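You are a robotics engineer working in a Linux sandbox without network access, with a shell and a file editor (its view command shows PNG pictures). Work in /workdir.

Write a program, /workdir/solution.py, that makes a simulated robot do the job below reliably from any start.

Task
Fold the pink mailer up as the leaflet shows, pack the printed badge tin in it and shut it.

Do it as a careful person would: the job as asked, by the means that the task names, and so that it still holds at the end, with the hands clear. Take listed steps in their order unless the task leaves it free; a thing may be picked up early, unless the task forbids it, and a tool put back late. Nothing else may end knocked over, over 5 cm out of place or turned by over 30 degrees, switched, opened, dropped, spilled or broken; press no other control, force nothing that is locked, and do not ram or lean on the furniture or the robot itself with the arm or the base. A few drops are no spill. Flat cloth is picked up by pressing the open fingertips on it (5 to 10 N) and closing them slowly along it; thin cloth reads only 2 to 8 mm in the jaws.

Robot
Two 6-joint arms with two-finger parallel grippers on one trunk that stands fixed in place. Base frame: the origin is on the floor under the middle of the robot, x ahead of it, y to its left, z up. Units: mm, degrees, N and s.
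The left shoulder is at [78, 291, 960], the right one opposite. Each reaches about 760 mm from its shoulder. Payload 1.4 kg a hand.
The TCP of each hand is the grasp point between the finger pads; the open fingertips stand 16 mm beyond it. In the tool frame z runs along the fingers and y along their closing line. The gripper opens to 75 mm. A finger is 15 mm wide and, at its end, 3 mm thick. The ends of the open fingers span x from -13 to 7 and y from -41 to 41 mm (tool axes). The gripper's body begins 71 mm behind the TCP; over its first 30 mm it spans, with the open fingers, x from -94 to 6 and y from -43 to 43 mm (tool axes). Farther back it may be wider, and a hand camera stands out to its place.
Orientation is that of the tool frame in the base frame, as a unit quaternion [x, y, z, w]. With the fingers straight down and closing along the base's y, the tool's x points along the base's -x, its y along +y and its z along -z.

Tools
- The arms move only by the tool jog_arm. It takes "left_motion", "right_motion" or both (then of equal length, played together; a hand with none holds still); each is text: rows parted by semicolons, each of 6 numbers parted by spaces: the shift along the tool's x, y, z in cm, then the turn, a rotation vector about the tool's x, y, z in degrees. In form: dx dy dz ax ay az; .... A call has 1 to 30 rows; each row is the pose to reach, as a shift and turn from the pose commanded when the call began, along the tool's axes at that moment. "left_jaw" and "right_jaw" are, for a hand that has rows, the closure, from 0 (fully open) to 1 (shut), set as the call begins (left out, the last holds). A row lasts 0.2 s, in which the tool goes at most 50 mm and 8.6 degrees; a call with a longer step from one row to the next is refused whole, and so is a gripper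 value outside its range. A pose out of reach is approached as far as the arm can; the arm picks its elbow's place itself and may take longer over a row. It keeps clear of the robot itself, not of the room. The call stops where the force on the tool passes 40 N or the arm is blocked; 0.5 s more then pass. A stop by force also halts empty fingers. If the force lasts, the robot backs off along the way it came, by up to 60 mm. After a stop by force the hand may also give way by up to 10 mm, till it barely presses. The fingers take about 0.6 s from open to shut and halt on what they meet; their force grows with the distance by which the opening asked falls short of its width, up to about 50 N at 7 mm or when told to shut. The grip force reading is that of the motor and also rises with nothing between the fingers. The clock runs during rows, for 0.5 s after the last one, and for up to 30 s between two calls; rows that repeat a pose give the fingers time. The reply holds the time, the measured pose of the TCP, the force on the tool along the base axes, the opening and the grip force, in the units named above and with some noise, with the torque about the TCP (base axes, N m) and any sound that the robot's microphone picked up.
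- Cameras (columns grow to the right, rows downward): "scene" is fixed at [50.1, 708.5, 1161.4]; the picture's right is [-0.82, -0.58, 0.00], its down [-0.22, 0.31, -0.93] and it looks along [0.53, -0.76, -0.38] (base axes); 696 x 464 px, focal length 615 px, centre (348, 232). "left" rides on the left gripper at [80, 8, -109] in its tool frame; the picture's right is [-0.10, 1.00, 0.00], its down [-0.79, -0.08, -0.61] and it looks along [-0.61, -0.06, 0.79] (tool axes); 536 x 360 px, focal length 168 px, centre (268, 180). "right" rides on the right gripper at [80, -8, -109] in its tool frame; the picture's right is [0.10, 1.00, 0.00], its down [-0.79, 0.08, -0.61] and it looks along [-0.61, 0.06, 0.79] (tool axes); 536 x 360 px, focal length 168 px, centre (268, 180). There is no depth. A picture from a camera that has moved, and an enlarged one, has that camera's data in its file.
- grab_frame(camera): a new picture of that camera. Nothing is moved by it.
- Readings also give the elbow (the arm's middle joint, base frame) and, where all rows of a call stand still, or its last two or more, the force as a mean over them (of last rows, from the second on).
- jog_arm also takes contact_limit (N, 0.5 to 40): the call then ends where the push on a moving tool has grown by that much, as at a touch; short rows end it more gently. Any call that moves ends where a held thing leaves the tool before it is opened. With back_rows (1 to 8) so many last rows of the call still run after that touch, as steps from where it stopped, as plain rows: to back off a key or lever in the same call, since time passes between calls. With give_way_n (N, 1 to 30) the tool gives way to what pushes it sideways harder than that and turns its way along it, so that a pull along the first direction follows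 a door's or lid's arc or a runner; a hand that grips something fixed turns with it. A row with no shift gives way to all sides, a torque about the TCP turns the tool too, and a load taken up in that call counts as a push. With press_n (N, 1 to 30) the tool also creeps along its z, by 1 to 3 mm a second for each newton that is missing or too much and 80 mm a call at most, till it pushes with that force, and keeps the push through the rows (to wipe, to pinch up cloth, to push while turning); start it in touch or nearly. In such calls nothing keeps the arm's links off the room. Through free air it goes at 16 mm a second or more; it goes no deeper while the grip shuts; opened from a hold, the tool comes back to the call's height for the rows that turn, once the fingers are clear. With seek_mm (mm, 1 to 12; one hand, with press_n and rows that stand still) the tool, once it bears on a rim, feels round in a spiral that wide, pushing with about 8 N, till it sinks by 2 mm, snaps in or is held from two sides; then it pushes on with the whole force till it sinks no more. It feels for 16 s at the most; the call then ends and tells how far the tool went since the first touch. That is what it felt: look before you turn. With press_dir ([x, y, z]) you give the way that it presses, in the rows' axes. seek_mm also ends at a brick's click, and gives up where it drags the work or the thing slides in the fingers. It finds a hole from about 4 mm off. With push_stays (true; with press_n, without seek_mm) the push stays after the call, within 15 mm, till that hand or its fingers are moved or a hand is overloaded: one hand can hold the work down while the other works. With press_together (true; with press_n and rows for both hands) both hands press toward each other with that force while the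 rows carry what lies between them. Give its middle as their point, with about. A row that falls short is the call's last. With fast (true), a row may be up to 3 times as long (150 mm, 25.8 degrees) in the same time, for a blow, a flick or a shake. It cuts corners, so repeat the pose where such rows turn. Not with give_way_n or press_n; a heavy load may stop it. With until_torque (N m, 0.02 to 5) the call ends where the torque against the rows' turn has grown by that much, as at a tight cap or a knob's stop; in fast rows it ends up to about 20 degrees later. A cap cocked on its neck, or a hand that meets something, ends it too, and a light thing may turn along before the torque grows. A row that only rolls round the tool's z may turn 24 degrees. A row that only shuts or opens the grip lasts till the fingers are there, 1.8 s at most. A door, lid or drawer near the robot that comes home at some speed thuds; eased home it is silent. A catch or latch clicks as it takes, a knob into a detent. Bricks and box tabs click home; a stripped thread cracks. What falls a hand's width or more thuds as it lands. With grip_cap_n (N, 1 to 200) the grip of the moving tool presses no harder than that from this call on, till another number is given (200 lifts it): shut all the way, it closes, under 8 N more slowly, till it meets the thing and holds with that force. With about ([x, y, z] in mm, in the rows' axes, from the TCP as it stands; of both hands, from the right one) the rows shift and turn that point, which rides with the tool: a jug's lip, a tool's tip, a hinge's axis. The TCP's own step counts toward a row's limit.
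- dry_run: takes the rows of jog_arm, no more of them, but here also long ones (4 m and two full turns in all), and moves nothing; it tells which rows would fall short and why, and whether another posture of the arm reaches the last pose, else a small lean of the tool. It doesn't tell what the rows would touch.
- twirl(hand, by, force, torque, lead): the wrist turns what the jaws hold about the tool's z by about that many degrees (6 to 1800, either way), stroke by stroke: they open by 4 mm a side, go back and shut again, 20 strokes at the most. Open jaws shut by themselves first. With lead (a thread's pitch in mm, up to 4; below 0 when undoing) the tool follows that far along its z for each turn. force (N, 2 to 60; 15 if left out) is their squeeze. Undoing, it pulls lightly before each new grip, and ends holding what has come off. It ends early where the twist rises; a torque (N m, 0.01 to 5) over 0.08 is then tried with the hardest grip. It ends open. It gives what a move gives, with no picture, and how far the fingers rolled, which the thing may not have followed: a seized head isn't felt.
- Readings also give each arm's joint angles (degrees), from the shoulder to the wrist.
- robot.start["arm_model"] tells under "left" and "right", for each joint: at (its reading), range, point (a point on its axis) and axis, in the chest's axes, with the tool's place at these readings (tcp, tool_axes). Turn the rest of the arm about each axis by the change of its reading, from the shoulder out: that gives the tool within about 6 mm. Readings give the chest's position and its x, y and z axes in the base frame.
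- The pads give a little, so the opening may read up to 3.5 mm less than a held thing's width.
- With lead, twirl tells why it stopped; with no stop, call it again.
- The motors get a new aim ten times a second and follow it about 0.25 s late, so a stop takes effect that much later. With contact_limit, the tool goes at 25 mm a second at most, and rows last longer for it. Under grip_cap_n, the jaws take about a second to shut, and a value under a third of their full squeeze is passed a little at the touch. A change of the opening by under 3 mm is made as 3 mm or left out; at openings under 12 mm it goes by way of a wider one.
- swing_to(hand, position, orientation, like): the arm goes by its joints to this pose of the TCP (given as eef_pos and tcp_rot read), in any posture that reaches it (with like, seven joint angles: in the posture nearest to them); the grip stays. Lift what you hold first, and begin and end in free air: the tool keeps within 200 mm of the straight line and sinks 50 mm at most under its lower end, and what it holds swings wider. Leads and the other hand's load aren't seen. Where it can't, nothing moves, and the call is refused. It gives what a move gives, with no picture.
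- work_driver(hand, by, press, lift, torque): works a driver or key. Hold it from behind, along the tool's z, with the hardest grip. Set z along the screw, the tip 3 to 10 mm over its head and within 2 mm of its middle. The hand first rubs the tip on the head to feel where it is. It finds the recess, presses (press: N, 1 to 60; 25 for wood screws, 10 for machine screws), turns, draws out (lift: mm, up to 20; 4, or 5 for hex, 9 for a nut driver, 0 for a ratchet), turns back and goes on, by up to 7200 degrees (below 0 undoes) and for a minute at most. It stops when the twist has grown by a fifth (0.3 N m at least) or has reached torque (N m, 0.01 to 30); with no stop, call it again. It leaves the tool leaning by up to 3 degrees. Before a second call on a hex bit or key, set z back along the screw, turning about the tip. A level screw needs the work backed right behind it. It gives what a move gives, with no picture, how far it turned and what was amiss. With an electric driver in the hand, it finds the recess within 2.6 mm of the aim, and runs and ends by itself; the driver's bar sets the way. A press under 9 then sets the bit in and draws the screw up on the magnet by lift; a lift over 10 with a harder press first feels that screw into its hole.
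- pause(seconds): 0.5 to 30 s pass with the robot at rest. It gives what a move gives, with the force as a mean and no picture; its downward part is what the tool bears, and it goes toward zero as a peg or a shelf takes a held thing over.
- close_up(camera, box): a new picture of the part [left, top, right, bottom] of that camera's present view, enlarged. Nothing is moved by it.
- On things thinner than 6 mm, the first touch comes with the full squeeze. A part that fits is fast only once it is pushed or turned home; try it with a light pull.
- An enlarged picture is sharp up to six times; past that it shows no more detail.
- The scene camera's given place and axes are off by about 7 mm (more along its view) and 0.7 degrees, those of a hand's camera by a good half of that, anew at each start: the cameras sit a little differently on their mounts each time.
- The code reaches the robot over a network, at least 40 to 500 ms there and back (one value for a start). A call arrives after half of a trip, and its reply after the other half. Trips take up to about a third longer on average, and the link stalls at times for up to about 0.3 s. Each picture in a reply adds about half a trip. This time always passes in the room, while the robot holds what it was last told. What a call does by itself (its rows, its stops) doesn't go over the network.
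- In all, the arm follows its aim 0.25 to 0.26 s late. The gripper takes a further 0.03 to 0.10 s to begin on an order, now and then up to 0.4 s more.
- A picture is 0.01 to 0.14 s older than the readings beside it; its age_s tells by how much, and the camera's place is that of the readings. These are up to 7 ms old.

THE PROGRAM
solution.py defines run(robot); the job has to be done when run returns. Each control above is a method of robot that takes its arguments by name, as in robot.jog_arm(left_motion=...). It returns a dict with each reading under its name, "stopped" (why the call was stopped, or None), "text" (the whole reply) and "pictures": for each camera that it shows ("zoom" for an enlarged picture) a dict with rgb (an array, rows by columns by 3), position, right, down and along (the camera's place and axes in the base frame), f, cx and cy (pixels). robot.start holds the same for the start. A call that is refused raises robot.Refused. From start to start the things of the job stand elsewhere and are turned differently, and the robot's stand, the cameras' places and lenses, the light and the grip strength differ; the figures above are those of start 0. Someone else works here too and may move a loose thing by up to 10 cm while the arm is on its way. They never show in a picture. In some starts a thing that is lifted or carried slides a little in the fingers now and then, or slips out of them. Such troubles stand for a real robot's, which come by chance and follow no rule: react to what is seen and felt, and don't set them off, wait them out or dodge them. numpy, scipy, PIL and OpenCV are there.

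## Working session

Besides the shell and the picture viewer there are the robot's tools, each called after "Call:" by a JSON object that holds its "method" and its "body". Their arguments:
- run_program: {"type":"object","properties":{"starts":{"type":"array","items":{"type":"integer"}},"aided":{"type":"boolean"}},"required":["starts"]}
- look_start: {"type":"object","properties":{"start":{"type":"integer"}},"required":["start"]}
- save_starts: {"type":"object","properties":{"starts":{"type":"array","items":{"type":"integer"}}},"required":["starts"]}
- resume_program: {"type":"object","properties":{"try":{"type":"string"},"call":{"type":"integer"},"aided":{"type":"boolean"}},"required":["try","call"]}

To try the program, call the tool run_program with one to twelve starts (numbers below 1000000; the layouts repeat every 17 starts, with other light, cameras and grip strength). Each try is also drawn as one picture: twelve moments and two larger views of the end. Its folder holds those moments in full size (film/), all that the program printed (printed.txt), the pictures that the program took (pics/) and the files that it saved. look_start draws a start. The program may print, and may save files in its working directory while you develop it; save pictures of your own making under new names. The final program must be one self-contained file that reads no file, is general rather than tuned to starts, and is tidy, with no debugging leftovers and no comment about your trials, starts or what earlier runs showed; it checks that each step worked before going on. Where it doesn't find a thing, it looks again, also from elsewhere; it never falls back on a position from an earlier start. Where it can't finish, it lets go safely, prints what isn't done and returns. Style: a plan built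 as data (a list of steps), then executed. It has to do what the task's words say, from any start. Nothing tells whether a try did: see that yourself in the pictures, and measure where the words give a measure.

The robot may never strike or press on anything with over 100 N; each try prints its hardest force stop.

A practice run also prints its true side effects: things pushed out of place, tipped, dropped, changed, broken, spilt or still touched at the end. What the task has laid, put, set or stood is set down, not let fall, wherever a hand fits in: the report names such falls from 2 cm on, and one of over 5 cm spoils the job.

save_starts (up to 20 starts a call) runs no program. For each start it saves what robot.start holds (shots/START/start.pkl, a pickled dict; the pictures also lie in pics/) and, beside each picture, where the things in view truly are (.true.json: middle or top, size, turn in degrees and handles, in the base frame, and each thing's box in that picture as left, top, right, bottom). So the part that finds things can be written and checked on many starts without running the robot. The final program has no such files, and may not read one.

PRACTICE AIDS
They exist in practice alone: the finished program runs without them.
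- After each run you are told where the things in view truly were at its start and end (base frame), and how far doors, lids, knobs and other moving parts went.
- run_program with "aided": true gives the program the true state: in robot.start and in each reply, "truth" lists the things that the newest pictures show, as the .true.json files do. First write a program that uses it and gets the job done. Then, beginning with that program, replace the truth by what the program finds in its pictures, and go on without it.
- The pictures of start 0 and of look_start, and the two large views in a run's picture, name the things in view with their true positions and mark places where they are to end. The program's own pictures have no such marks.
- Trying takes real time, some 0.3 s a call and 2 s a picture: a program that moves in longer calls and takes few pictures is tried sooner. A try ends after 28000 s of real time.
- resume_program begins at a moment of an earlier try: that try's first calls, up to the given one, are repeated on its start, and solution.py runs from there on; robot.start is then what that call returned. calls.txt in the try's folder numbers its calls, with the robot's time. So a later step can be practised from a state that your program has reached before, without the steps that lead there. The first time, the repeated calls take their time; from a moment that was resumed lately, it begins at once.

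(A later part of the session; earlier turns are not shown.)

Call:
{"method": "run_program", "body": {"starts": [0,4,5,7,10,12,13,16], "aided": true}}

```text
start 0: the program ran to its end; ended at 1378 s after 648 calls; force stops 0; side effects: none; picture: runs/062_start0/film.png
truly, at the start (base frame, mm): pink mailer middle [453.0, 84.0, 741.0], turned -43.0 degrees; printed badge tin middle [498.0, -179.0, 752.0], turned 51.0 degrees; pink mailer inside top [455.0, 87.0, 743.0], turned -43.0 degrees; pink mailer left front ear middle [313.0, 102.0, 741.0], turned to -0.0 degrees (shut 90.0, open 0.0); pink mailer left wall top middle [343.0, 186.0, 741.0], turned to 0.0 degrees (shut 90.0, open 0.0); pink mailer left inner wall middle [321.0, 206.0, 741.0], turned to 0.0 degrees (shut 90.0, open 0.0); pink mailer left outer wall middle [365.0, 166.0, 741.0], turned to -0.0 degrees (shut 90.0, open 0.0); pink mailer left back ear middle [424.0, 222.0, 741.0], turned to 0.0 degrees (shut 90.0, open 0.0); pink mailer front wall middle [396.0, 23.0, 741.0], turned to 0.0 degrees (shut 90.0, open 0.0); pink mailer back wall middle [509.0, 145.0, 741.0], turned to -0.0 degrees (shut 90.0, open 0.0); pink mailer left lid wing middle [491.0, 274.0, 741.0], turned to 0.0 degrees (shut 90.0, open 0.0); pink mailer lid middle [564.0, 205.0, 741.0], turned to -0.0 degrees (shut 90.0, open 0.0); pink mailer right front ear middle [481.0, -54.0, 741.0], turned to -0.0 degrees (shut 90.0, open 0.0); pink mailer right outer wall middle [541.0, 2.0, 741.0], turned to -0.0 degrees (shut 90.0, open 0.0); pink mailer right back ear middle [592.0, 66.0, 741.0], turned to 0.0 degrees (shut 90.0, open 0.0); pink mailer right wall top middle [563.0, -18.0, 741.0],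 turned to 0.0 degrees (shut 90.0, open 0.0)
truly, at the end (base frame, mm): pink mailer middle [392.0, 4.0, 741.0], turned -95.0 degrees; printed badge tin middle [392.0, 11.0, 755.0], turned 81.0 degrees; pink mailer inside top [396.0, 4.0, 743.0], turned -95.0 degrees; pink mailer right wall top middle [384.0, -85.0, 794.0], turned to 90.9 degrees (shut 90.0, open 0.0); pink mailer left wall top middle [400.0, 94.0, 794.0], turned to 91.0 degrees (shut 90.0, open 0.0); pink mailer right outer wall middle [384.0, -89.0, 768.0], turned to 89.5 degrees (shut 90.0, open 0.0); pink mailer left outer wall middle [400.0, 98.0, 768.0], turned to 89.5 degrees (shut 90.0, open 0.0); pink mailer right lid wing middle [385.0, -77.0, 773.0], turned to 92.2 degrees (shut 90.0, open 0.0); pink mailer right inner wall middle [384.0, -82.0, 768.0], turned to 88.4 degrees (shut 90.0, open 0.0); pink mailer left lid wing middle [399.0, 86.0, 773.0], turned to 89.4 degrees (shut 90.0, open 0.0); pink mailer right back ear middle [415.0, -88.0, 766.0], turned to 89.5 degrees (shut 90.0, open 0.0); pink mailer left inner wall middle [399.0, 91.0, 768.0], turned to 88.3 degrees (shut 90.0, open 0.0); pink mailer lid middle [392.0, 4.0, 792.0], turned to 91.3 degrees (shut 90.0, open 0.0); pink mailer front wall middle [335.0, 9.0, 768.0], turned to 89.3 degrees (shut 90.0, open 0.0); pink mailer tuck flap middle [338.0, 9.0, 767.0], turned to 88.2 degrees (shut 90.0, open 0.0); pink mailer back wall middle [448.0, 0.0, 768.0], turned to 91.1 degrees (shut 90.0, open 0.0)
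truly, parts that move: pink mailer left front ear turns from 90 (shut) to 0 (open) degrees: -0 at the start, -33.6 to 172 on the way, 89.5 at the end; pink mailer left wall top turns from 90 (shut) to 0 (open) degrees: 0 at the start, 0 to 98.8 on the way, 91 at the end; pink mailer left inner wall turns from 90 (shut) to 0 (open) degrees: 0 at the start, 0 to 106.2 on the way, 88.3 at the end; pink mailer left outer wall turns from 90 (shut) to 0 (open) degrees: -0 at the start, -0 to 89.8 on the way, 89.5 at the end; pink mailer left back ear turns from 90 (shut) to 0 (open) degrees: 0 at the start, -27.9 to 171.6 on the way, 89.5 at the end; pink mailer front wall turns from 90 (shut) to 0 (open) degrees: 0 at the start, 0 to 148.1 on the way, 89.3 at the end; pink mailer back wall turns from 90 (shut) to 0 (open) degrees: -0 at the start, -0 to 147.7 on the way, 91.1 at the end; pink mailer left lid wing turns from 90 (shut) to 0 (open) degrees: 0 at the start, 0 to 165.6 on the way, 89.4 at the end

start 4: the program ran to its end; ended at 1585 s after 752 calls; force stops 0; side effects: none; picture: runs/062_start4/film.png
truly, at the start (base frame, mm): pink mailer middle [369.0, 231.0, 741.0], turned 35.0 degrees; printed badge tin middle [361.0, -168.0, 752.0], turned 177.0 degrees; pink mailer inside top [366.0, 234.0, 743.0], turned 35.0 degrees; pink mailer left front ear middle [321.0, 98.0, 741.0], turned to -0.0 degrees (shut 90.0, open 0.0); pink mailer back wall middle [321.0, 299.0, 741.0], turned to -0.0 degrees (shut 90.0, open 0.0); pink mailer left inner wall middle [222.0, 128.0, 741.0], turned to 0.0 degrees (shut 90.0, open 0.0); pink mailer left back ear middle [228.0, 232.0, 741.0], turned to 0.0 degrees (shut 90.0, open 0.0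); pink mailer left outer wall middle [270.0, 162.0, 741.0], turned to -0.0 degrees (shut 90.0, open 0.0); pink mailer left wall top middle [246.0, 145.0, 741.0], turned to 0.0 degrees (shut 90.0, open 0.0); pink mailer lid middle [275.0, 366.0, 741.0], turned to -0.0 degrees (shut 90.0, open 0.0); pink mailer front wall middle [416.0, 163.0, 741.0], turned to 0.0 degrees (shut 90.0, open 0.0); pink mailer right back ear middle [416.0, 363.0, 741.0], turned to 0.0 degrees (shut 90.0, open 0.0); pink mailer left lid wing middle [191.0, 309.0, 741.0], turned to 0.0 degrees (shut 90.0, open 0.0); pink mailer right outer wall middle [467.0, 299.0, 741.0], turned to -0.0 degrees (shut 90.0, open 0.0); pink mailer right lid wing middle [357.0, 424.0, 741.0], turned to 0.0 degrees (shut 90.0, open 0.0); pink mailer right wall top middle [492.0, 316.0, 741.0], turned to 0.0 degrees (shut 90.0, open 0.0)
truly, at the end (base frame, mm): pink mailer middle [399.0, 6.0, 741.0], turned -95.0 degrees; printed badge tin middle [394.0, 7.0, 755.0], turned 86.0 degrees; pink mailer right wall top middle [391.0, -84.0, 795.0], turned to 90.5 degrees (shut 90.0, open 0.0); pink mailer left wall top middle [408.0, 96.0, 794.0], turned to 90.7 degrees (shut 90.0, open 0.0); pink mailer right outer wall middle [391.0, -87.0, 768.0], turned to 89.5 degrees (shut 90.0, open 0.0); pink mailer left outer wall middle [408.0, 99.0, 768.0], turned to 89.5 degrees (shut 90.0, open 0.0); pink mailer right lid wing middle [392.0, -75.0, 773.0], turned to 91.5 degrees (shut 90.0, open 0.0); pink mailer right inner wall middle [391.0, -80.0, 768.0], turned to 88.8 degrees (shut 90.0, open 0.0); pink mailer right back ear middle [422.0, -87.0, 766.0], turned to 89.5 degrees (shut 90.0, open 0.0); pink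 mailer right front ear middle [359.0, -81.0, 767.0], turned to 89.5 degrees (shut 90.0, open 0.0); pink mailer left lid wing middle [408.0, 88.0, 773.0], turned to 89.5 degrees (shut 90.0, open 0.0); pink mailer left inner wall middle [408.0, 92.0, 768.0], turned to 88.6 degrees (shut 90.0, open 0.0); pink mailer lid middle [400.0, 6.0, 792.0], turned to 91.3 degrees (shut 90.0, open 0.0); pink mailer front wall middle [343.0, 11.0, 768.0], turned to 89.4 degrees (shut 90.0, open 0.0); pink mailer tuck flap middle [346.0, 11.0, 767.0], turned to 88.2 degrees (shut 90.0, open 0.0); pink mailer back wall middle [455.0, 1.0, 768.0], turned to 91.1 degrees (shut 90.0, open 0.0)
truly, parts that move: pink mailer left front ear turns from 90 (shut) to 0 (open) degrees: -0 at the start, -29.1 to 172 on the way, 89.5 at the end; pink mailer back wall turns from 90 (shut) to 0 (open) degrees: -0 at the start, -0 to 147.2 on the way, 91.1 at the end; pink mailer left inner wall turns from 90 (shut) to 0 (open) degrees: 0 at the start, -0.2 to 107.4 on the way, 88.6 at the end; pink mailer left back ear turns from 90 (shut) to 0 (open) degrees: 0 at the start, -27.4 to 171.5 on the way, 89.5 at the end; pink mailer left outer wall turns from 90 (shut) to 0 (open) degrees: -0 at the start, -10.4 to 89.8 on the way, 89.5 at the end; pink mailer left wall top turns from 90 (shut) to 0 (open) degrees: 0 at the start, -0.3 to 98.7 on the way, 90.7 at the end; pink mailer lid turns from 90 (shut) to 0 (open) degrees: -0 at the start, -6.1 to 91.4 on the way, 91.3 at the end; pink mailer front wall turns from 90 (shut) to 0 (open) degrees: 0 at the start, 0 to 147 on the way, 89.4 at the end

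start 5: the program ran to its end; ended at 1394 s after 641 calls; force stops 0; side effects: none; picture: runs/062_start5/film.png
truly, at the start (base frame, mm): pink mailer middle [353.0, 272.0, 741.0], turned -94.0 degrees; printed badge tin middle [410.0, -36.0, 752.0], turned -76.0 degrees; pink mailer inside top [357.0, 272.0, 743.0], turned -94.0 degrees; pink mailer left front ear middle [280.0, 393.0, 741.0], turned to -0.0 degrees (shut 90.0, open 0.0); pink mailer front wall middle [270.0, 278.0, 741.0], turned to 0.0 degrees (shut 90.0, open 0.0); pink mailer left outer wall middle [362.0, 392.0, 741.0], turned to -0.0 degrees (shut 90.0, open 0.0); pink mailer left wall top middle [364.0, 422.0, 741.0], turned to 0.0 degrees (shut 90.0, open 0.0); pink mailer left inner wall middle [366.0, 451.0, 741.0], turned to 0.0 degrees (shut 90.0, open 0.0); pink mailer right front ear middle [263.0, 164.0, 741.0], turned to -0.0 degrees (shut 90.0, open 0.0); pink mailer left back ear middle [443.0, 381.0, 741.0], turned to 0.0 degrees (shut 90.0, open 0.0); pink mailer back wall middle [436.0, 266.0, 741.0], turned to -0.0 degrees (shut 90.0, open 0.0); pink mailer right outer wall middle [344.0, 153.0, 741.0], turned to -0.0 degrees (shut 90.0, open 0.0); pink mailer right wall top middle [342.0, 123.0, 741.0], turned to 0.0 degrees (shut 90.0, open 0.0); pink mailer right back ear middle [426.0, 152.0, 741.0], turned to 0.0 degrees (shut 90.0, open 0.0); pink mailer right inner wall middle [340.0, 94.0, 741.0], turned to 0.0 degrees (shut 90.0, open 0.0); pink mailer left lid wing middle [525.0, 361.0, 741.0], turned to 0.0 degrees (shut 90.0, open 0.0)
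truly, at the end (base frame, mm): pink mailer middle [401.0, 0.0, 741.0], turned -94.0 degrees; printed badge tin middle [399.0, -2.0, 755.0], turned -94.0 degrees; pink mailer left wall top middle [407.0, 90.0, 794.0], turned to 91.3 degrees (shut 90.0, open 0.0); pink mailer right wall top middle [395.0, -90.0, 794.0], turned to 90.8 degrees (shut 90.0, open 0.0); pink mailer left outer wall middle [407.0, 94.0, 768.0], turned to 89.5 degrees (shut 90.0, open 0.0); pink mailer right outer wall middle [394.0, -93.0, 768.0], turned to 89.5 degrees (shut 90.0, open 0.0); pink mailer left lid wing middle [407.0, 82.0, 773.0], turned to 88.8 degrees (shut 90.0, open 0.0); pink mailer left inner wall middle [407.0, 86.0, 768.0], turned to 88.0 degrees (shut 90.0, open 0.0); pink mailer right lid wing middle [395.0, -81.0, 773.0], turned to 92.1 degrees (shut 90.0, open 0.0); pink mailer right inner wall middle [395.0, -86.0, 768.0], turned to 88.4 degrees (shut 90.0, open 0.0); pink mailer right back ear middle [426.0, -92.0, 766.0], turned to 89.5 degrees (shut 90.0, open 0.0); pink mailer lid middle [401.0, 0.0, 792.0], turned to 91.3 degrees (shut 90.0, open 0.0); pink mailer front wall middle [344.0, 4.0, 768.0], turned to 89.4 degrees (shut 90.0, open 0.0); pink mailer tuck flap middle [347.0, 4.0, 767.0], turned to 88.2 degrees (shut 90.0, open 0.0); pink mailer back wall middle [457.0, -4.0, 768.0], turned to 91.1 degrees (shut 90.0, open 0.0); mailer leaflet middle [738.0, 255.0, 873.0], turned -97.0 degrees
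truly, parts that move: pink mailer left front ear turns from 90 (shut) to 0 (open) degrees: -0 at the start, -40.7 to 172 on the way, 89.5 at the end; pink mailer front wall turns from 90 (shut) to 0 (open) degrees: 0 at the start, 0 to 150.2 on the way, 89.4 at the end; pink mailer left outer wall turns from 90 (shut) to 0 (open) degrees: -0 at the start, -1.4 to 90.5 on the way, 89.5 at the end; pink mailer left wall top turns from 90 (shut) to 0 (open) degrees: 0 at the start, 0 to 99.2 on the way, 91.3 at the end; pink mailer left inner wall turns from 90 (shut) to 0 (open) degrees: 0 at the start, 0 to 106 on the way, 88 at the end; pink mailer right front ear turns from 90 (shut) to 0 (open) degrees: -0 at the start, -40.2 to 172 on the way, 89.5 at the end; pink mailer left back ear turns from 90 (shut) to 0 (open) degrees: 0 at the start, -28.2 to 171.9 on the way, 89.5 at the end; pink mailer back wall turns from 90 (shut) to 0 (open) degrees: -0 at the start, -0 to 148 on the way, 91.1 at the end

start 7: the program ran to its end; ended at 1354 s after 630 calls; force stops 0; side effects: none; picture: runs/062_start7/film.png
truly, at the start (base frame, mm): pink mailer middle [414.0, 132.0, 741.0], turned -99.0 degrees; printed badge tin middle [447.0, -219.0, 752.0], turned 117.0 degrees; pink mailer inside top [418.0, 131.0, 743.0], turned -99.0 degrees; pink mailer left front ear middle [350.0, 257.0, 741.0], turned to -0.0 degrees (shut 90.0, open 0.0); pink mailer front wall middle [332.0, 144.0, 741.0], turned to 0.0 degrees (shut 90.0, open 0.0); pink mailer left outer wall middle [432.0, 250.0, 741.0], turned to -0.0 degrees (shut 90.0, open 0.0); pink mailer left wall top middle [437.0, 280.0, 741.0], turned to 0.0 degrees (shut 90.0, open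 0.0); pink mailer left inner wall middle [441.0, 309.0, 741.0], turned to 0.0 degrees (shut 90.0, open 0.0); pink mailer right front ear middle [316.0, 31.0, 741.0], turned to -0.0 degrees (shut 90.0, open 0.0); pink mailer right inner wall middle [387.0, -45.0, 741.0], turned to 0.0 degrees (shut 90.0, open 0.0); pink mailer left back ear middle [512.0, 233.0, 741.0], turned to 0.0 degrees (shut 90.0, open 0.0); pink mailer right wall top middle [391.0, -16.0, 741.0], turned to 0.0 degrees (shut 90.0, open 0.0); pink mailer back wall middle [496.0, 119.0, 741.0], turned to -0.0 degrees (shut 90.0, open 0.0); pink mailer right outer wall middle [396.0, 13.0, 741.0], turned to -0.0 degrees (shut 90.0, open 0.0); pink mailer right back ear middle [477.0, 6.0, 741.0], turned to 0.0 degrees (shut 90.0, open 0.0); pink mailer left lid wing middle [593.0, 207.0, 741.0], turned to 0.0 degrees (shut 90.0, open 0.0)
truly, at the end (base frame, mm): pink mailer middle [410.0, -4.0, 741.0], turned -97.0 degrees; printed badge tin middle [409.0, -4.0, 755.0], turned 84.0 degrees; pink mailer left wall top middle [421.0, 85.0, 794.0], turned to 91.4 degrees (shut 90.0, open 0.0); pink mailer right wall top middle [400.0, -94.0, 795.0], turned to 90.0 degrees (shut 90.0, open 0.0); pink mailer left outer wall middle [421.0, 89.0, 768.0], turned to 89.5 degrees (shut 90.0, open 0.0); pink mailer right outer wall middle [399.0, -97.0, 768.0], turned to 89.5 degrees (shut 90.0, open 0.0); pink mailer left lid wing middle [420.0, 77.0, 773.0], turned to 90.4 degrees (shut 90.0, open 0.0); pink mailer left inner wall middle [420.0, 82.0, 768.0], turned to 87.8 degrees (shut 90.0, open 0.0); pink mailer right lid wing middle [401.0, -86.0, 773.0], turned to 88.8 degrees (shut 90.0, open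 0.0); pink mailer left back ear middle [452.0, 82.0, 766.0], turned to 89.5 degrees (shut 90.0, open 0.0); pink mailer lid middle [411.0, -4.0, 792.0], turned to 91.5 degrees (shut 90.0, open 0.0); pink mailer front wall middle [354.0, 2.0, 768.0], turned to 89.4 degrees (shut 90.0, open 0.0); pink mailer tuck flap middle [357.0, 2.0, 767.0], turned to 88.0 degrees (shut 90.0, open 0.0); pink mailer back wall middle [466.0, -11.0, 768.0], turned to 90.9 degrees (shut 90.0, open 0.0); mailer leaflet middle [797.0, 54.0, 873.0], turned -84.0 degrees
truly, parts that move: pink mailer left front ear turns from 90 (shut) to 0 (open) degrees: -0 at the start, -37.7 to 172 on the way, 89.5 at the end; pink mailer front wall turns from 90 (shut) to 0 (open) degrees: 0 at the start, 0 to 149.2 on the way, 89.4 at the end; pink mailer left outer wall turns from 90 (shut) to 0 (open) degrees: -0 at the start, -0 to 89.9 on the way, 89.5 at the end; pink mailer left wall top turns from 90 (shut) to 0 (open) degrees: 0 at the start, 0 to 98.7 on the way, 91.4 at the end; pink mailer left inner wall turns from 90 (shut) to 0 (open) degrees: 0 at the start, 0 to 106.3 on the way, 87.8 at the end; pink mailer right front ear turns from 90 (shut) to 0 (open) degrees: -0 at the start, -36.9 to 172 on the way, 89.5 at the end; pink mailer right inner wall turns from 90 (shut) to 0 (open) degrees: 0 at the start, 0 to 108.4 on the way, 89.3 at the end; pink mailer left back ear turns from 90 (shut) to 0 (open) degrees: 0 at the start, -27.9 to 172 on the way, 89.5 at the end

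start 10: the program ran to its end; ended at 1554 s after 620 calls; force stops 0; side effects: none; picture: runs/062_start10/film.png
truly, at the start (base frame, mm): pink mailer middle [350.0, 52.0, 741.0], turned -93.0 degrees; printed badge tin middle [387.0, -255.0, 752.0], turned 137.0 degrees; pink mailer inside top [354.0, 52.0, 743.0], turned -93.0 degrees; pink mailer front wall middle [267.0, 56.0, 741.0], turned to 0.0 degrees (shut 90.0, open 0.0); pink mailer right inner wall middle [341.0, -127.0, 741.0], turned to 0.0 degrees (shut 90.0, open 0.0); pink mailer left outer wall middle [356.0, 172.0, 741.0], turned to -0.0 degrees (shut 90.0, open 0.0); pink mailer left front ear middle [274.0, 171.0, 741.0], turned to -0.0 degrees (shut 90.0, open 0.0); pink mailer right wall top middle [343.0, -98.0, 741.0], turned to 0.0 degrees (shut 90.0, open 0.0); pink mailer back wall middle [433.0, 48.0, 741.0], turned to -0.0 degrees (shut 90.0, open 0.0); pink mailer left wall top middle [357.0, 202.0, 741.0], turned to 0.0 degrees (shut 90.0, open 0.0); pink mailer right outer wall middle [344.0, -68.0, 741.0], turned to -0.0 degrees (shut 90.0, open 0.0); pink mailer left back ear middle [437.0, 163.0, 741.0], turned to 0.0 degrees (shut 90.0, open 0.0); pink mailer right front ear middle [263.0, -58.0, 741.0], turned to -0.0 degrees (shut 90.0, open 0.0); pink mailer left inner wall middle [359.0, 231.0, 741.0], turned to 0.0 degrees (shut 90.0, open 0.0); pink mailer right back ear middle [426.0, -66.0, 741.0], turned to 0.0 degrees (shut 90.0, open 0.0); pink mailer lid middle [514.0, 44.0, 741.0], turned to -0.0 degrees (shut 90.0, open 0.0)
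truly, at the end (base frame, mm): pink mailer middle [399.0, 2.0, 741.0], turned -96.0 degrees; printed badge tin middle [395.0, 2.0, 755.0], turned 85.0 degrees; pink mailer inside top [403.0, 2.0, 743.0], turned -96.0 degrees; pink mailer right wall top middle [390.0, -87.0, 794.0], turned to 90.8 degrees (shut 90.0, open 0.0); pink mailer left wall top middle [409.0, 92.0, 794.0], turned to 90.9 degrees (shut 90.0, open 0.0); pink mailer right outer wall middle [390.0, -91.0, 768.0], turned to 89.5 degrees (shut 90.0, open 0.0); pink mailer right lid wing middle [391.0, -79.0, 773.0], turned to 89.5 degrees (shut 90.0, open 0.0); pink mailer right inner wall middle [390.0, -84.0, 768.0], turned to 88.5 degrees (shut 90.0, open 0.0); pink mailer left outer wall middle [409.0, 95.0, 768.0], turned to 89.5 degrees (shut 90.0, open 0.0); pink mailer right back ear middle [421.0, -91.0, 766.0], turned to 89.5 degrees (shut 90.0, open 0.0); pink mailer left lid wing middle [408.0, 84.0, 773.0], turned to 89.2 degrees (shut 90.0, open 0.0); pink mailer left inner wall middle [408.0, 88.0, 768.0], turned to 88.3 degrees (shut 90.0, open 0.0); pink mailer lid middle [400.0, 2.0, 792.0], turned to 91.2 degrees (shut 90.0, open 0.0); pink mailer front wall middle [343.0, 8.0, 768.0], turned to 89.4 degrees (shut 90.0, open 0.0); pink mailer tuck flap middle [346.0, 8.0, 767.0], turned to 88.3 degrees (shut 90.0, open 0.0); pink mailer back wall middle [455.0, -4.0, 768.0], turned to 91.0 degrees (shut 90.0, open 0.0)
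truly, parts that move: pink mailer front wall turns from 90 (shut) to 0 (open) degrees: 0 at the start, 0 to 146 on the way, 89.4 at the end; pink mailer right inner wall turns from 90 (shut) to 0 (open) degrees: 0 at the start, 0 to 110.1 on the way, 88.5 at the end; pink mailer left outer wall turns from 90 (shut) to 0 (open) degrees: -0 at the start, -0 to 89.8 on the way, 89.5 at the end; pink mailer left front ear turns from 90 (shut) to 0 (open) degrees: -0 at the start, -27.8 to 172 on the way, 89.5 at the end; pink mailer right wall top turns from 90 (shut) to 0 (open) degrees: 0 at the start, -0.3 to 97.5 on the way, 90.8 at the end; pink mailer back wall turns from 90 (shut) to 0 (open) degrees: -0 at the start, -0 to 147.9 on the way, 91 at the end; pink mailer left wall top turns from 90 (shut) to 0 (open) degrees: 0 at the start, 0 to 98.4 on the way, 90.9 at the end; pink mailer right outer wall turns from 90 (shut) to 0 (open) degrees: -0 at the start, -0 to 90 on the way, 89.5 at the end

start 12: the program ran to its end; ended at 1350 s after 651 calls; force stops 0; side effects: none; picture: runs/062_start12/film.png
truly, at the start (base frame, mm): pink mailer middle [409.0, 108.0, 741.0], turned -116.0 degrees; printed badge tin middle [450.0, -115.0, 752.0], turned 138.0 degrees; pink mailer inside top [413.0, 106.0, 743.0], turned -116.0 degrees; pink mailer right inner wall middle [331.0, -53.0, 741.0], turned to 0.0 degrees (shut 90.0, open 0.0); pink mailer right wall top middle [344.0, -27.0, 741.0], turned to 0.0 degrees (shut 90.0, open 0.0); pink mailer right outer wall middle [357.0, 0.0, 741.0], turned to -0.0 degrees (shut 90.0, open 0.0); pink mailer right back ear middle [433.0, -31.0, 741.0], turned to 0.0 degrees (shut 90.0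, open 0.0); pink mailer right front ear middle [286.0, 40.0, 741.0], turned to -0.0 degrees (shut 90.0, open 0.0); pink mailer front wall middle [335.0, 144.0, 741.0], turned to 0.0 degrees (shut 90.0, open 0.0); pink mailer left front ear middle [386.0, 247.0, 741.0], turned to -0.0 degrees (shut 90.0, open 0.0); pink mailer right lid wing middle [514.0, -56.0, 741.0], turned to 0.0 degrees (shut 90.0, open 0.0); pink mailer back wall middle [484.0, 71.0, 741.0], turned to -0.0 degrees (shut 90.0, open 0.0); pink mailer left outer wall middle [462.0, 216.0, 741.0], turned to -0.0 degrees (shut 90.0, open 0.0); pink mailer left wall top middle [475.0, 243.0, 741.0], turned to 0.0 degrees (shut 90.0, open 0.0); pink mailer left inner wall middle [488.0, 269.0, 741.0], turned to 0.0 degrees (shut 90.0, open 0.0); pink mailer lid middle [557.0, 36.0, 741.0], turned to -0.0 degrees (shut 90.0, open 0.0)
truly, at the end (base frame, mm): pink mailer middle [394.0, -1.0, 741.0], turned -96.0 degrees; printed badge tin middle [394.0, -1.0, 755.0], turned 84.0 degrees; pink mailer right wall top middle [384.0, -90.0, 794.0], turned to 91.0 degrees (shut 90.0, open 0.0); pink mailer left wall top middle [404.0, 89.0, 794.0], turned to 91.3 degrees (shut 90.0, open 0.0); pink mailer right outer wall middle [384.0, -94.0, 768.0], turned to 89.5 degrees (shut 90.0, open 0.0); pink mailer right lid wing middle [385.0, -83.0, 773.0], turned to 88.8 degrees (shut 90.0, open 0.0); pink mailer right inner wall middle [384.0, -87.0, 768.0], turned to 88.2 degrees (shut 90.0, open 0.0); pink mailer left outer wall middle [405.0, 92.0, 768.0], turned to 89.5 degrees (shut 90.0, open 0.0); pink mailer right back ear middle [415.0, -94.0, 766.0], turned to 89.5 degrees (shut 90.0, open 0.0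); pink mailer left lid wing middle [404.0, 81.0, 773.0], turned to 88.8 degrees (shut 90.0, open 0.0); pink mailer left inner wall middle [404.0, 85.0, 768.0], turned to 87.9 degrees (shut 90.0, open 0.0); pink mailer lid middle [395.0, -1.0, 792.0], turned to 91.4 degrees (shut 90.0, open 0.0); pink mailer front wall middle [338.0, 6.0, 768.0], turned to 89.4 degrees (shut 90.0, open 0.0); pink mailer back wall middle [450.0, -7.0, 768.0], turned to 91.0 degrees (shut 90.0, open 0.0); mailer leaflet middle [792.0, 268.0, 873.0], turned -95.0 degrees
truly, parts that move: pink mailer right inner wall turns from 90 (shut) to 0 (open) degrees: 0 at the start, 0 to 109.8 on the way, 88.2 at the end; pink mailer right wall top turns from 90 (shut) to 0 (open) degrees: 0 at the start, -0.3 to 97.5 on the way, 91 at the end; pink mailer right outer wall turns from 90 (shut) to 0 (open) degrees: -0 at the start, -0 to 89.9 on the way, 89.5 at the end; pink mailer right back ear turns from 90 (shut) to 0 (open) degrees: 0 at the start, -27.8 to 171.1 on the way, 89.5 at the end; pink mailer right front ear turns from 90 (shut) to 0 (open) degrees: -0 at the start, -30.6 to 172 on the way, 89.5 at the end; pink mailer front wall turns from 90 (shut) to 0 (open) degrees: 0 at the start, 0 to 147.7 on the way, 89.4 at the end; pink mailer left front ear turns from 90 (shut) to 0 (open) degrees: -0 at the start, -32.8 to 172 on the way, 89.5 at the end; pink mailer right lid wing turns from 90 (shut) to 0 (open) degrees: 0 at the start, -2 to 165.2 on the way, 88.8 at the end

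start 13: the program ran to its end; ended at 1316 s after 642 calls; force stops 0; side effects: none; picture: runs/062_start13/film.png
truly, at the start (base frame, mm): pink mailer middle [420.0, 148.0, 741.0], turned -98.0 degrees; printed badge tin middle [464.0, -148.0, 752.0], turned -80.0 degrees; pink mailer inside top [424.0, 148.0, 743.0], turned -98.0 degrees; pink mailer left front ear middle [356.0, 273.0, 741.0], turned to -0.0 degrees (shut 90.0, open 0.0); pink mailer left outer wall middle [437.0, 267.0, 741.0], turned to -0.0 degrees (shut 90.0, open 0.0); pink mailer left wall top middle [441.0, 297.0, 741.0], turned to 0.0 degrees (shut 90.0, open 0.0); pink mailer left inner wall middle [446.0, 326.0, 741.0], turned to 0.0 degrees (shut 90.0, open 0.0); pink mailer front wall middle [338.0, 160.0, 741.0], turned to 0.0 degrees (shut 90.0, open 0.0); pink mailer left back ear middle [517.0, 250.0, 741.0], turned to 0.0 degrees (shut 90.0, open 0.0); pink mailer back wall middle [503.0, 136.0, 741.0], turned to -0.0 degrees (shut 90.0, open 0.0); pink mailer left lid wing middle [599.0, 225.0, 741.0], turned to 0.0 degrees (shut 90.0, open 0.0); pink mailer right front ear middle [323.0, 46.0, 741.0], turned to -0.0 degrees (shut 90.0, open 0.0); pink mailer right outer wall middle [403.0, 29.0, 741.0], turned to -0.0 degrees (shut 90.0, open 0.0); pink mailer lid middle [583.0, 125.0, 741.0], turned to -0.0 degrees (shut 90.0, open 0.0); pink mailer right wall top middle [399.0, 0.0, 741.0], turned to 0.0 degrees (shut 90.0, open 0.0); pink mailer right back ear middle [485.0, 23.0, 741.0], turned to 0.0 degrees (shut 90.0, open 0.0)
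truly, at the end (base frame, mm): pink mailer middle [382.0, 4.0, 741.0], turned -93.0 degrees; printed badge tin middle [381.0, 3.0, 755.0], turned -93.0 degrees; pink mailer right wall top middle [378.0, -87.0, 794.0], turned to 91.0 degrees (shut 90.0, open 0.0); pink mailer left wall top middle [387.0, 94.0, 794.0], turned to 91.0 degrees (shut 90.0, open 0.0); pink mailer right outer wall middle [378.0, -90.0, 768.0], turned to 89.5 degrees (shut 90.0, open 0.0); pink mailer left outer wall middle [387.0, 97.0, 768.0], turned to 89.5 degrees (shut 90.0, open 0.0); pink mailer right lid wing middle [378.0, -78.0, 773.0], turned to 91.7 degrees (shut 90.0, open 0.0); pink mailer right inner wall middle [378.0, -83.0, 768.0], turned to 88.3 degrees (shut 90.0, open 0.0); pink mailer left lid wing middle [386.0, 85.0, 773.0], turned to 90.0 degrees (shut 90.0, open 0.0); pink mailer left inner wall middle [386.0, 90.0, 768.0], turned to 88.3 degrees (shut 90.0, open 0.0); pink mailer right back ear middle [409.0, -88.0, 766.0], turned to 89.5 degrees (shut 90.0, open 0.0); pink mailer lid middle [383.0, 3.0, 792.0], turned to 91.2 degrees (shut 90.0, open 0.0); pink mailer front wall middle [325.0, 6.0, 768.0], turned to 89.3 degrees (shut 90.0, open 0.0); pink mailer tuck flap middle [328.0, 6.0, 767.0], turned to 88.3 degrees (shut 90.0, open 0.0); pink mailer back wall middle [438.0, 1.0, 768.0], turned to 91.2 degrees (shut 90.0, open 0.0)
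truly, parts that move: pink mailer left front ear turns from 90 (shut) to 0 (open) degrees: -0 at the start, -51.1 to 172 on the way, 89.5 at the end; pink mailer left outer wall turns from 90 (shut) to 0 (open) degrees: -0 at the start, -0 to 89.8 on the way, 89.5 at the end; pink mailer left wall top turns from 90 (shut) to 0 (open) degrees: 0 at the start, 0 to 98.5 on the way, 91 at the end; pink mailer left inner wall turns from 90 (shut) to 0 (open) degrees: 0 at the start, 0 to 107.4 on the way, 88.3 at the end; pink mailer front wall turns from 90 (shut) to 0 (open) degrees: 0 at the start, 0 to 153.1 on the way, 89.3 at the end; pink mailer left back ear turns from 90 (shut) to 0 (open) degrees: 0 at the start, -29 to 170.2 on the way, 89.5 at the end; pink mailer back wall turns from 90 (shut) to 0 (open) degrees: -0 at the start, -0 to 148.3 on the way, 91.2 at the end; pink mailer left lid wing turns from 90 (shut) to 0 (open) degrees: 0 at the start, 0 to 166.1 on the way, 90 at the end

start 16: the program ran to its end; ended at 1576 s after 726 calls; force stops 0; side effects: none; picture: runs/062_start16/film.png
truly, at the start (base frame, mm): pink mailer middle [380.0, 241.0, 741.0], turned -76.0 degrees; printed badge tin middle [387.0, -121.0, 752.0], turned -165.0 degrees; pink mailer inside top [384.0, 242.0, 743.0], turned -76.0 degrees; pink mailer left wall top middle [345.0, 386.0, 741.0], turned to 0.0 degrees (shut 90.0, open 0.0); pink mailer left outer wall middle [352.0, 357.0, 741.0], turned to -0.0 degrees (shut 90.0, open 0.0); pink mailer left front ear middle [274.0, 333.0, 741.0], turned to -0.0 degrees (shut 90.0, open 0.0); pink mailer left inner wall middle [338.0, 415.0, 741.0], turned to 0.0 degrees (shut 90.0, open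 0.0); pink mailer left back ear middle [432.0, 372.0, 741.0], turned to 0.0 degrees (shut 90.0, open 0.0); pink mailer front wall middle [300.0, 221.0, 741.0], turned to 0.0 degrees (shut 90.0, open 0.0); pink mailer back wall middle [461.0, 261.0, 741.0], turned to -0.0 degrees (shut 90.0, open 0.0); pink mailer left lid wing middle [517.0, 379.0, 741.0], turned to 0.0 degrees (shut 90.0, open 0.0); pink mailer lid middle [540.0, 280.0, 741.0], turned to -0.0 degrees (shut 90.0, open 0.0); pink mailer right front ear middle [328.0, 110.0, 741.0], turned to -0.0 degrees (shut 90.0, open 0.0); pink mailer right outer wall middle [409.0, 124.0, 741.0], turned to -0.0 degrees (shut 90.0, open 0.0); pink mailer right back ear middle [487.0, 149.0, 741.0], turned to 0.0 degrees (shut 90.0, open 0.0); pink mailer right wall top middle [416.0, 95.0, 741.0], turned to 0.0 degrees (shut 90.0, open 0.0)
truly, at the end (base frame, mm): pink mailer middle [448.0, -7.0, 741.0], turned -89.0 degrees; printed badge tin middle [443.0, -2.0, 755.0], turned -92.0 degrees; pink mailer inside top [452.0, -7.0, 743.0], turned -89.0 degrees; pink mailer right wall top middle [449.0, -98.0, 794.0], turned to 90.7 degrees (shut 90.0, open 0.0); pink mailer right lid wing middle [447.0, -88.0, 811.0], turned to 92.9 degrees (shut 90.0, open 0.0); pink mailer left wall top middle [446.0, 83.0, 794.0], turned to 90.6 degrees (shut 90.0, open 0.0); pink mailer left lid wing middle [445.0, 75.0, 811.0], turned to 88.2 degrees (shut 90.0, open 0.0); pink mailer right outer wall middle [449.0, -101.0, 768.0], turned to 89.5 degrees (shut 90.0, open 0.0); pink mailer right front ear middle [418.0, -98.0, 766.0], turned to 89.5 degrees (shut 90.0, open 0.0); pink mailer right inner wall middle [449.0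, -94.0, 768.0], turned to 88.6 degrees (shut 90.0, open 0.0); pink mailer left outer wall middle [446.0, 86.0, 768.0], turned to 89.5 degrees (shut 90.0, open 0.0); pink mailer right back ear middle [480.0, -97.0, 766.0], turned to 89.5 degrees (shut 90.0, open 0.0); pink mailer left inner wall middle [446.0, 79.0, 768.0], turned to 88.6 degrees (shut 90.0, open 0.0); pink mailer lid middle [458.0, -7.0, 826.0], turned to 53.6 degrees (shut 90.0, open 0.0); pink mailer tuck flap middle [392.0, -8.0, 848.0], turned to 61.0 degrees (shut 90.0, open 0.0); pink mailer front wall middle [391.0, -8.0, 768.0], turned to 90.8 degrees (shut 90.0, open 0.0)
truly, parts that move: pink mailer left wall top turns from 90 (shut) to 0 (open) degrees: 0 at the start, 0 to 98.4 on the way, 90.6 at the end; pink mailer left outer wall turns from 90 (shut) to 0 (open) degrees: -0 at the start, -8.8 to 89.8 on the way, 89.5 at the end; pink mailer left front ear turns from 90 (shut) to 0 (open) degrees: -0 at the start, -46.7 to 172 on the way, 89.5 at the end; pink mailer left inner wall turns from 90 (shut) to 0 (open) degrees: 0 at the start, 0 to 106.9 on the way, 88.6 at the end; pink mailer left back ear turns from 90 (shut) to 0 (open) degrees: 0 at the start, -33.5 to 171.4 on the way, 89.5 at the end; pink mailer front wall turns from 90 (shut) to 0 (open) degrees: 0 at the start, 0 to 151.7 on the way, 90.8 at the end; pink mailer back wall turns from 90 (shut) to 0 (open) degrees: -0 at the start, -0 to 149.1 on the way, 91.5 at the end; pink mailer left lid wing turns from 90 (shut) to 0 (open) degrees: 0 at the start, 0 to 166.9 on the way, 88.2 at the end
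GAVE UP 33 tuck the flap in it doesn't stay as it should
```

```bash
cd /workdir && ls && ls fin dev && wc -l fin/*.py
```

```text
__pycache__
calib1.py
calib2.py
calib3.py
crop.py
dev
exp
fake.py
fin
fitbody.py
fitbody2.py
last.sh
mk.sh
mont.py
pics
res.sh
runs
shots
sites.py
solution.py
src
start0
tmp
util.py
dev:
ang.sh
ed.py
f.sh
fake.py
layouts.pkl
layouts.py
log.sh
looks.py
mk.py
mock.py
sheet.py
st.sh
wrap.py

fin:
a_kin.py
b_box.py
c_arm.py
d_see.py
e_find.py
f_touch.py
g_job.py
h_lay.py
i_hold.py
j_walls.py
k_lid.py
z_plan.py
  164 fin/a_kin.py
  117 fin/b_box.py
  159 fin/c_arm.py
  184 fin/d_see.py
  166 fin/e_find.py
   43 fin/f_touch.py
  110 fin/g_job.py
  232 fin/h_lay.py
   91 fin/i_hold.py
  337 fin/j_walls.py
  173 fin/k_lid.py
   81 fin/z_plan.py
 1857 total
```

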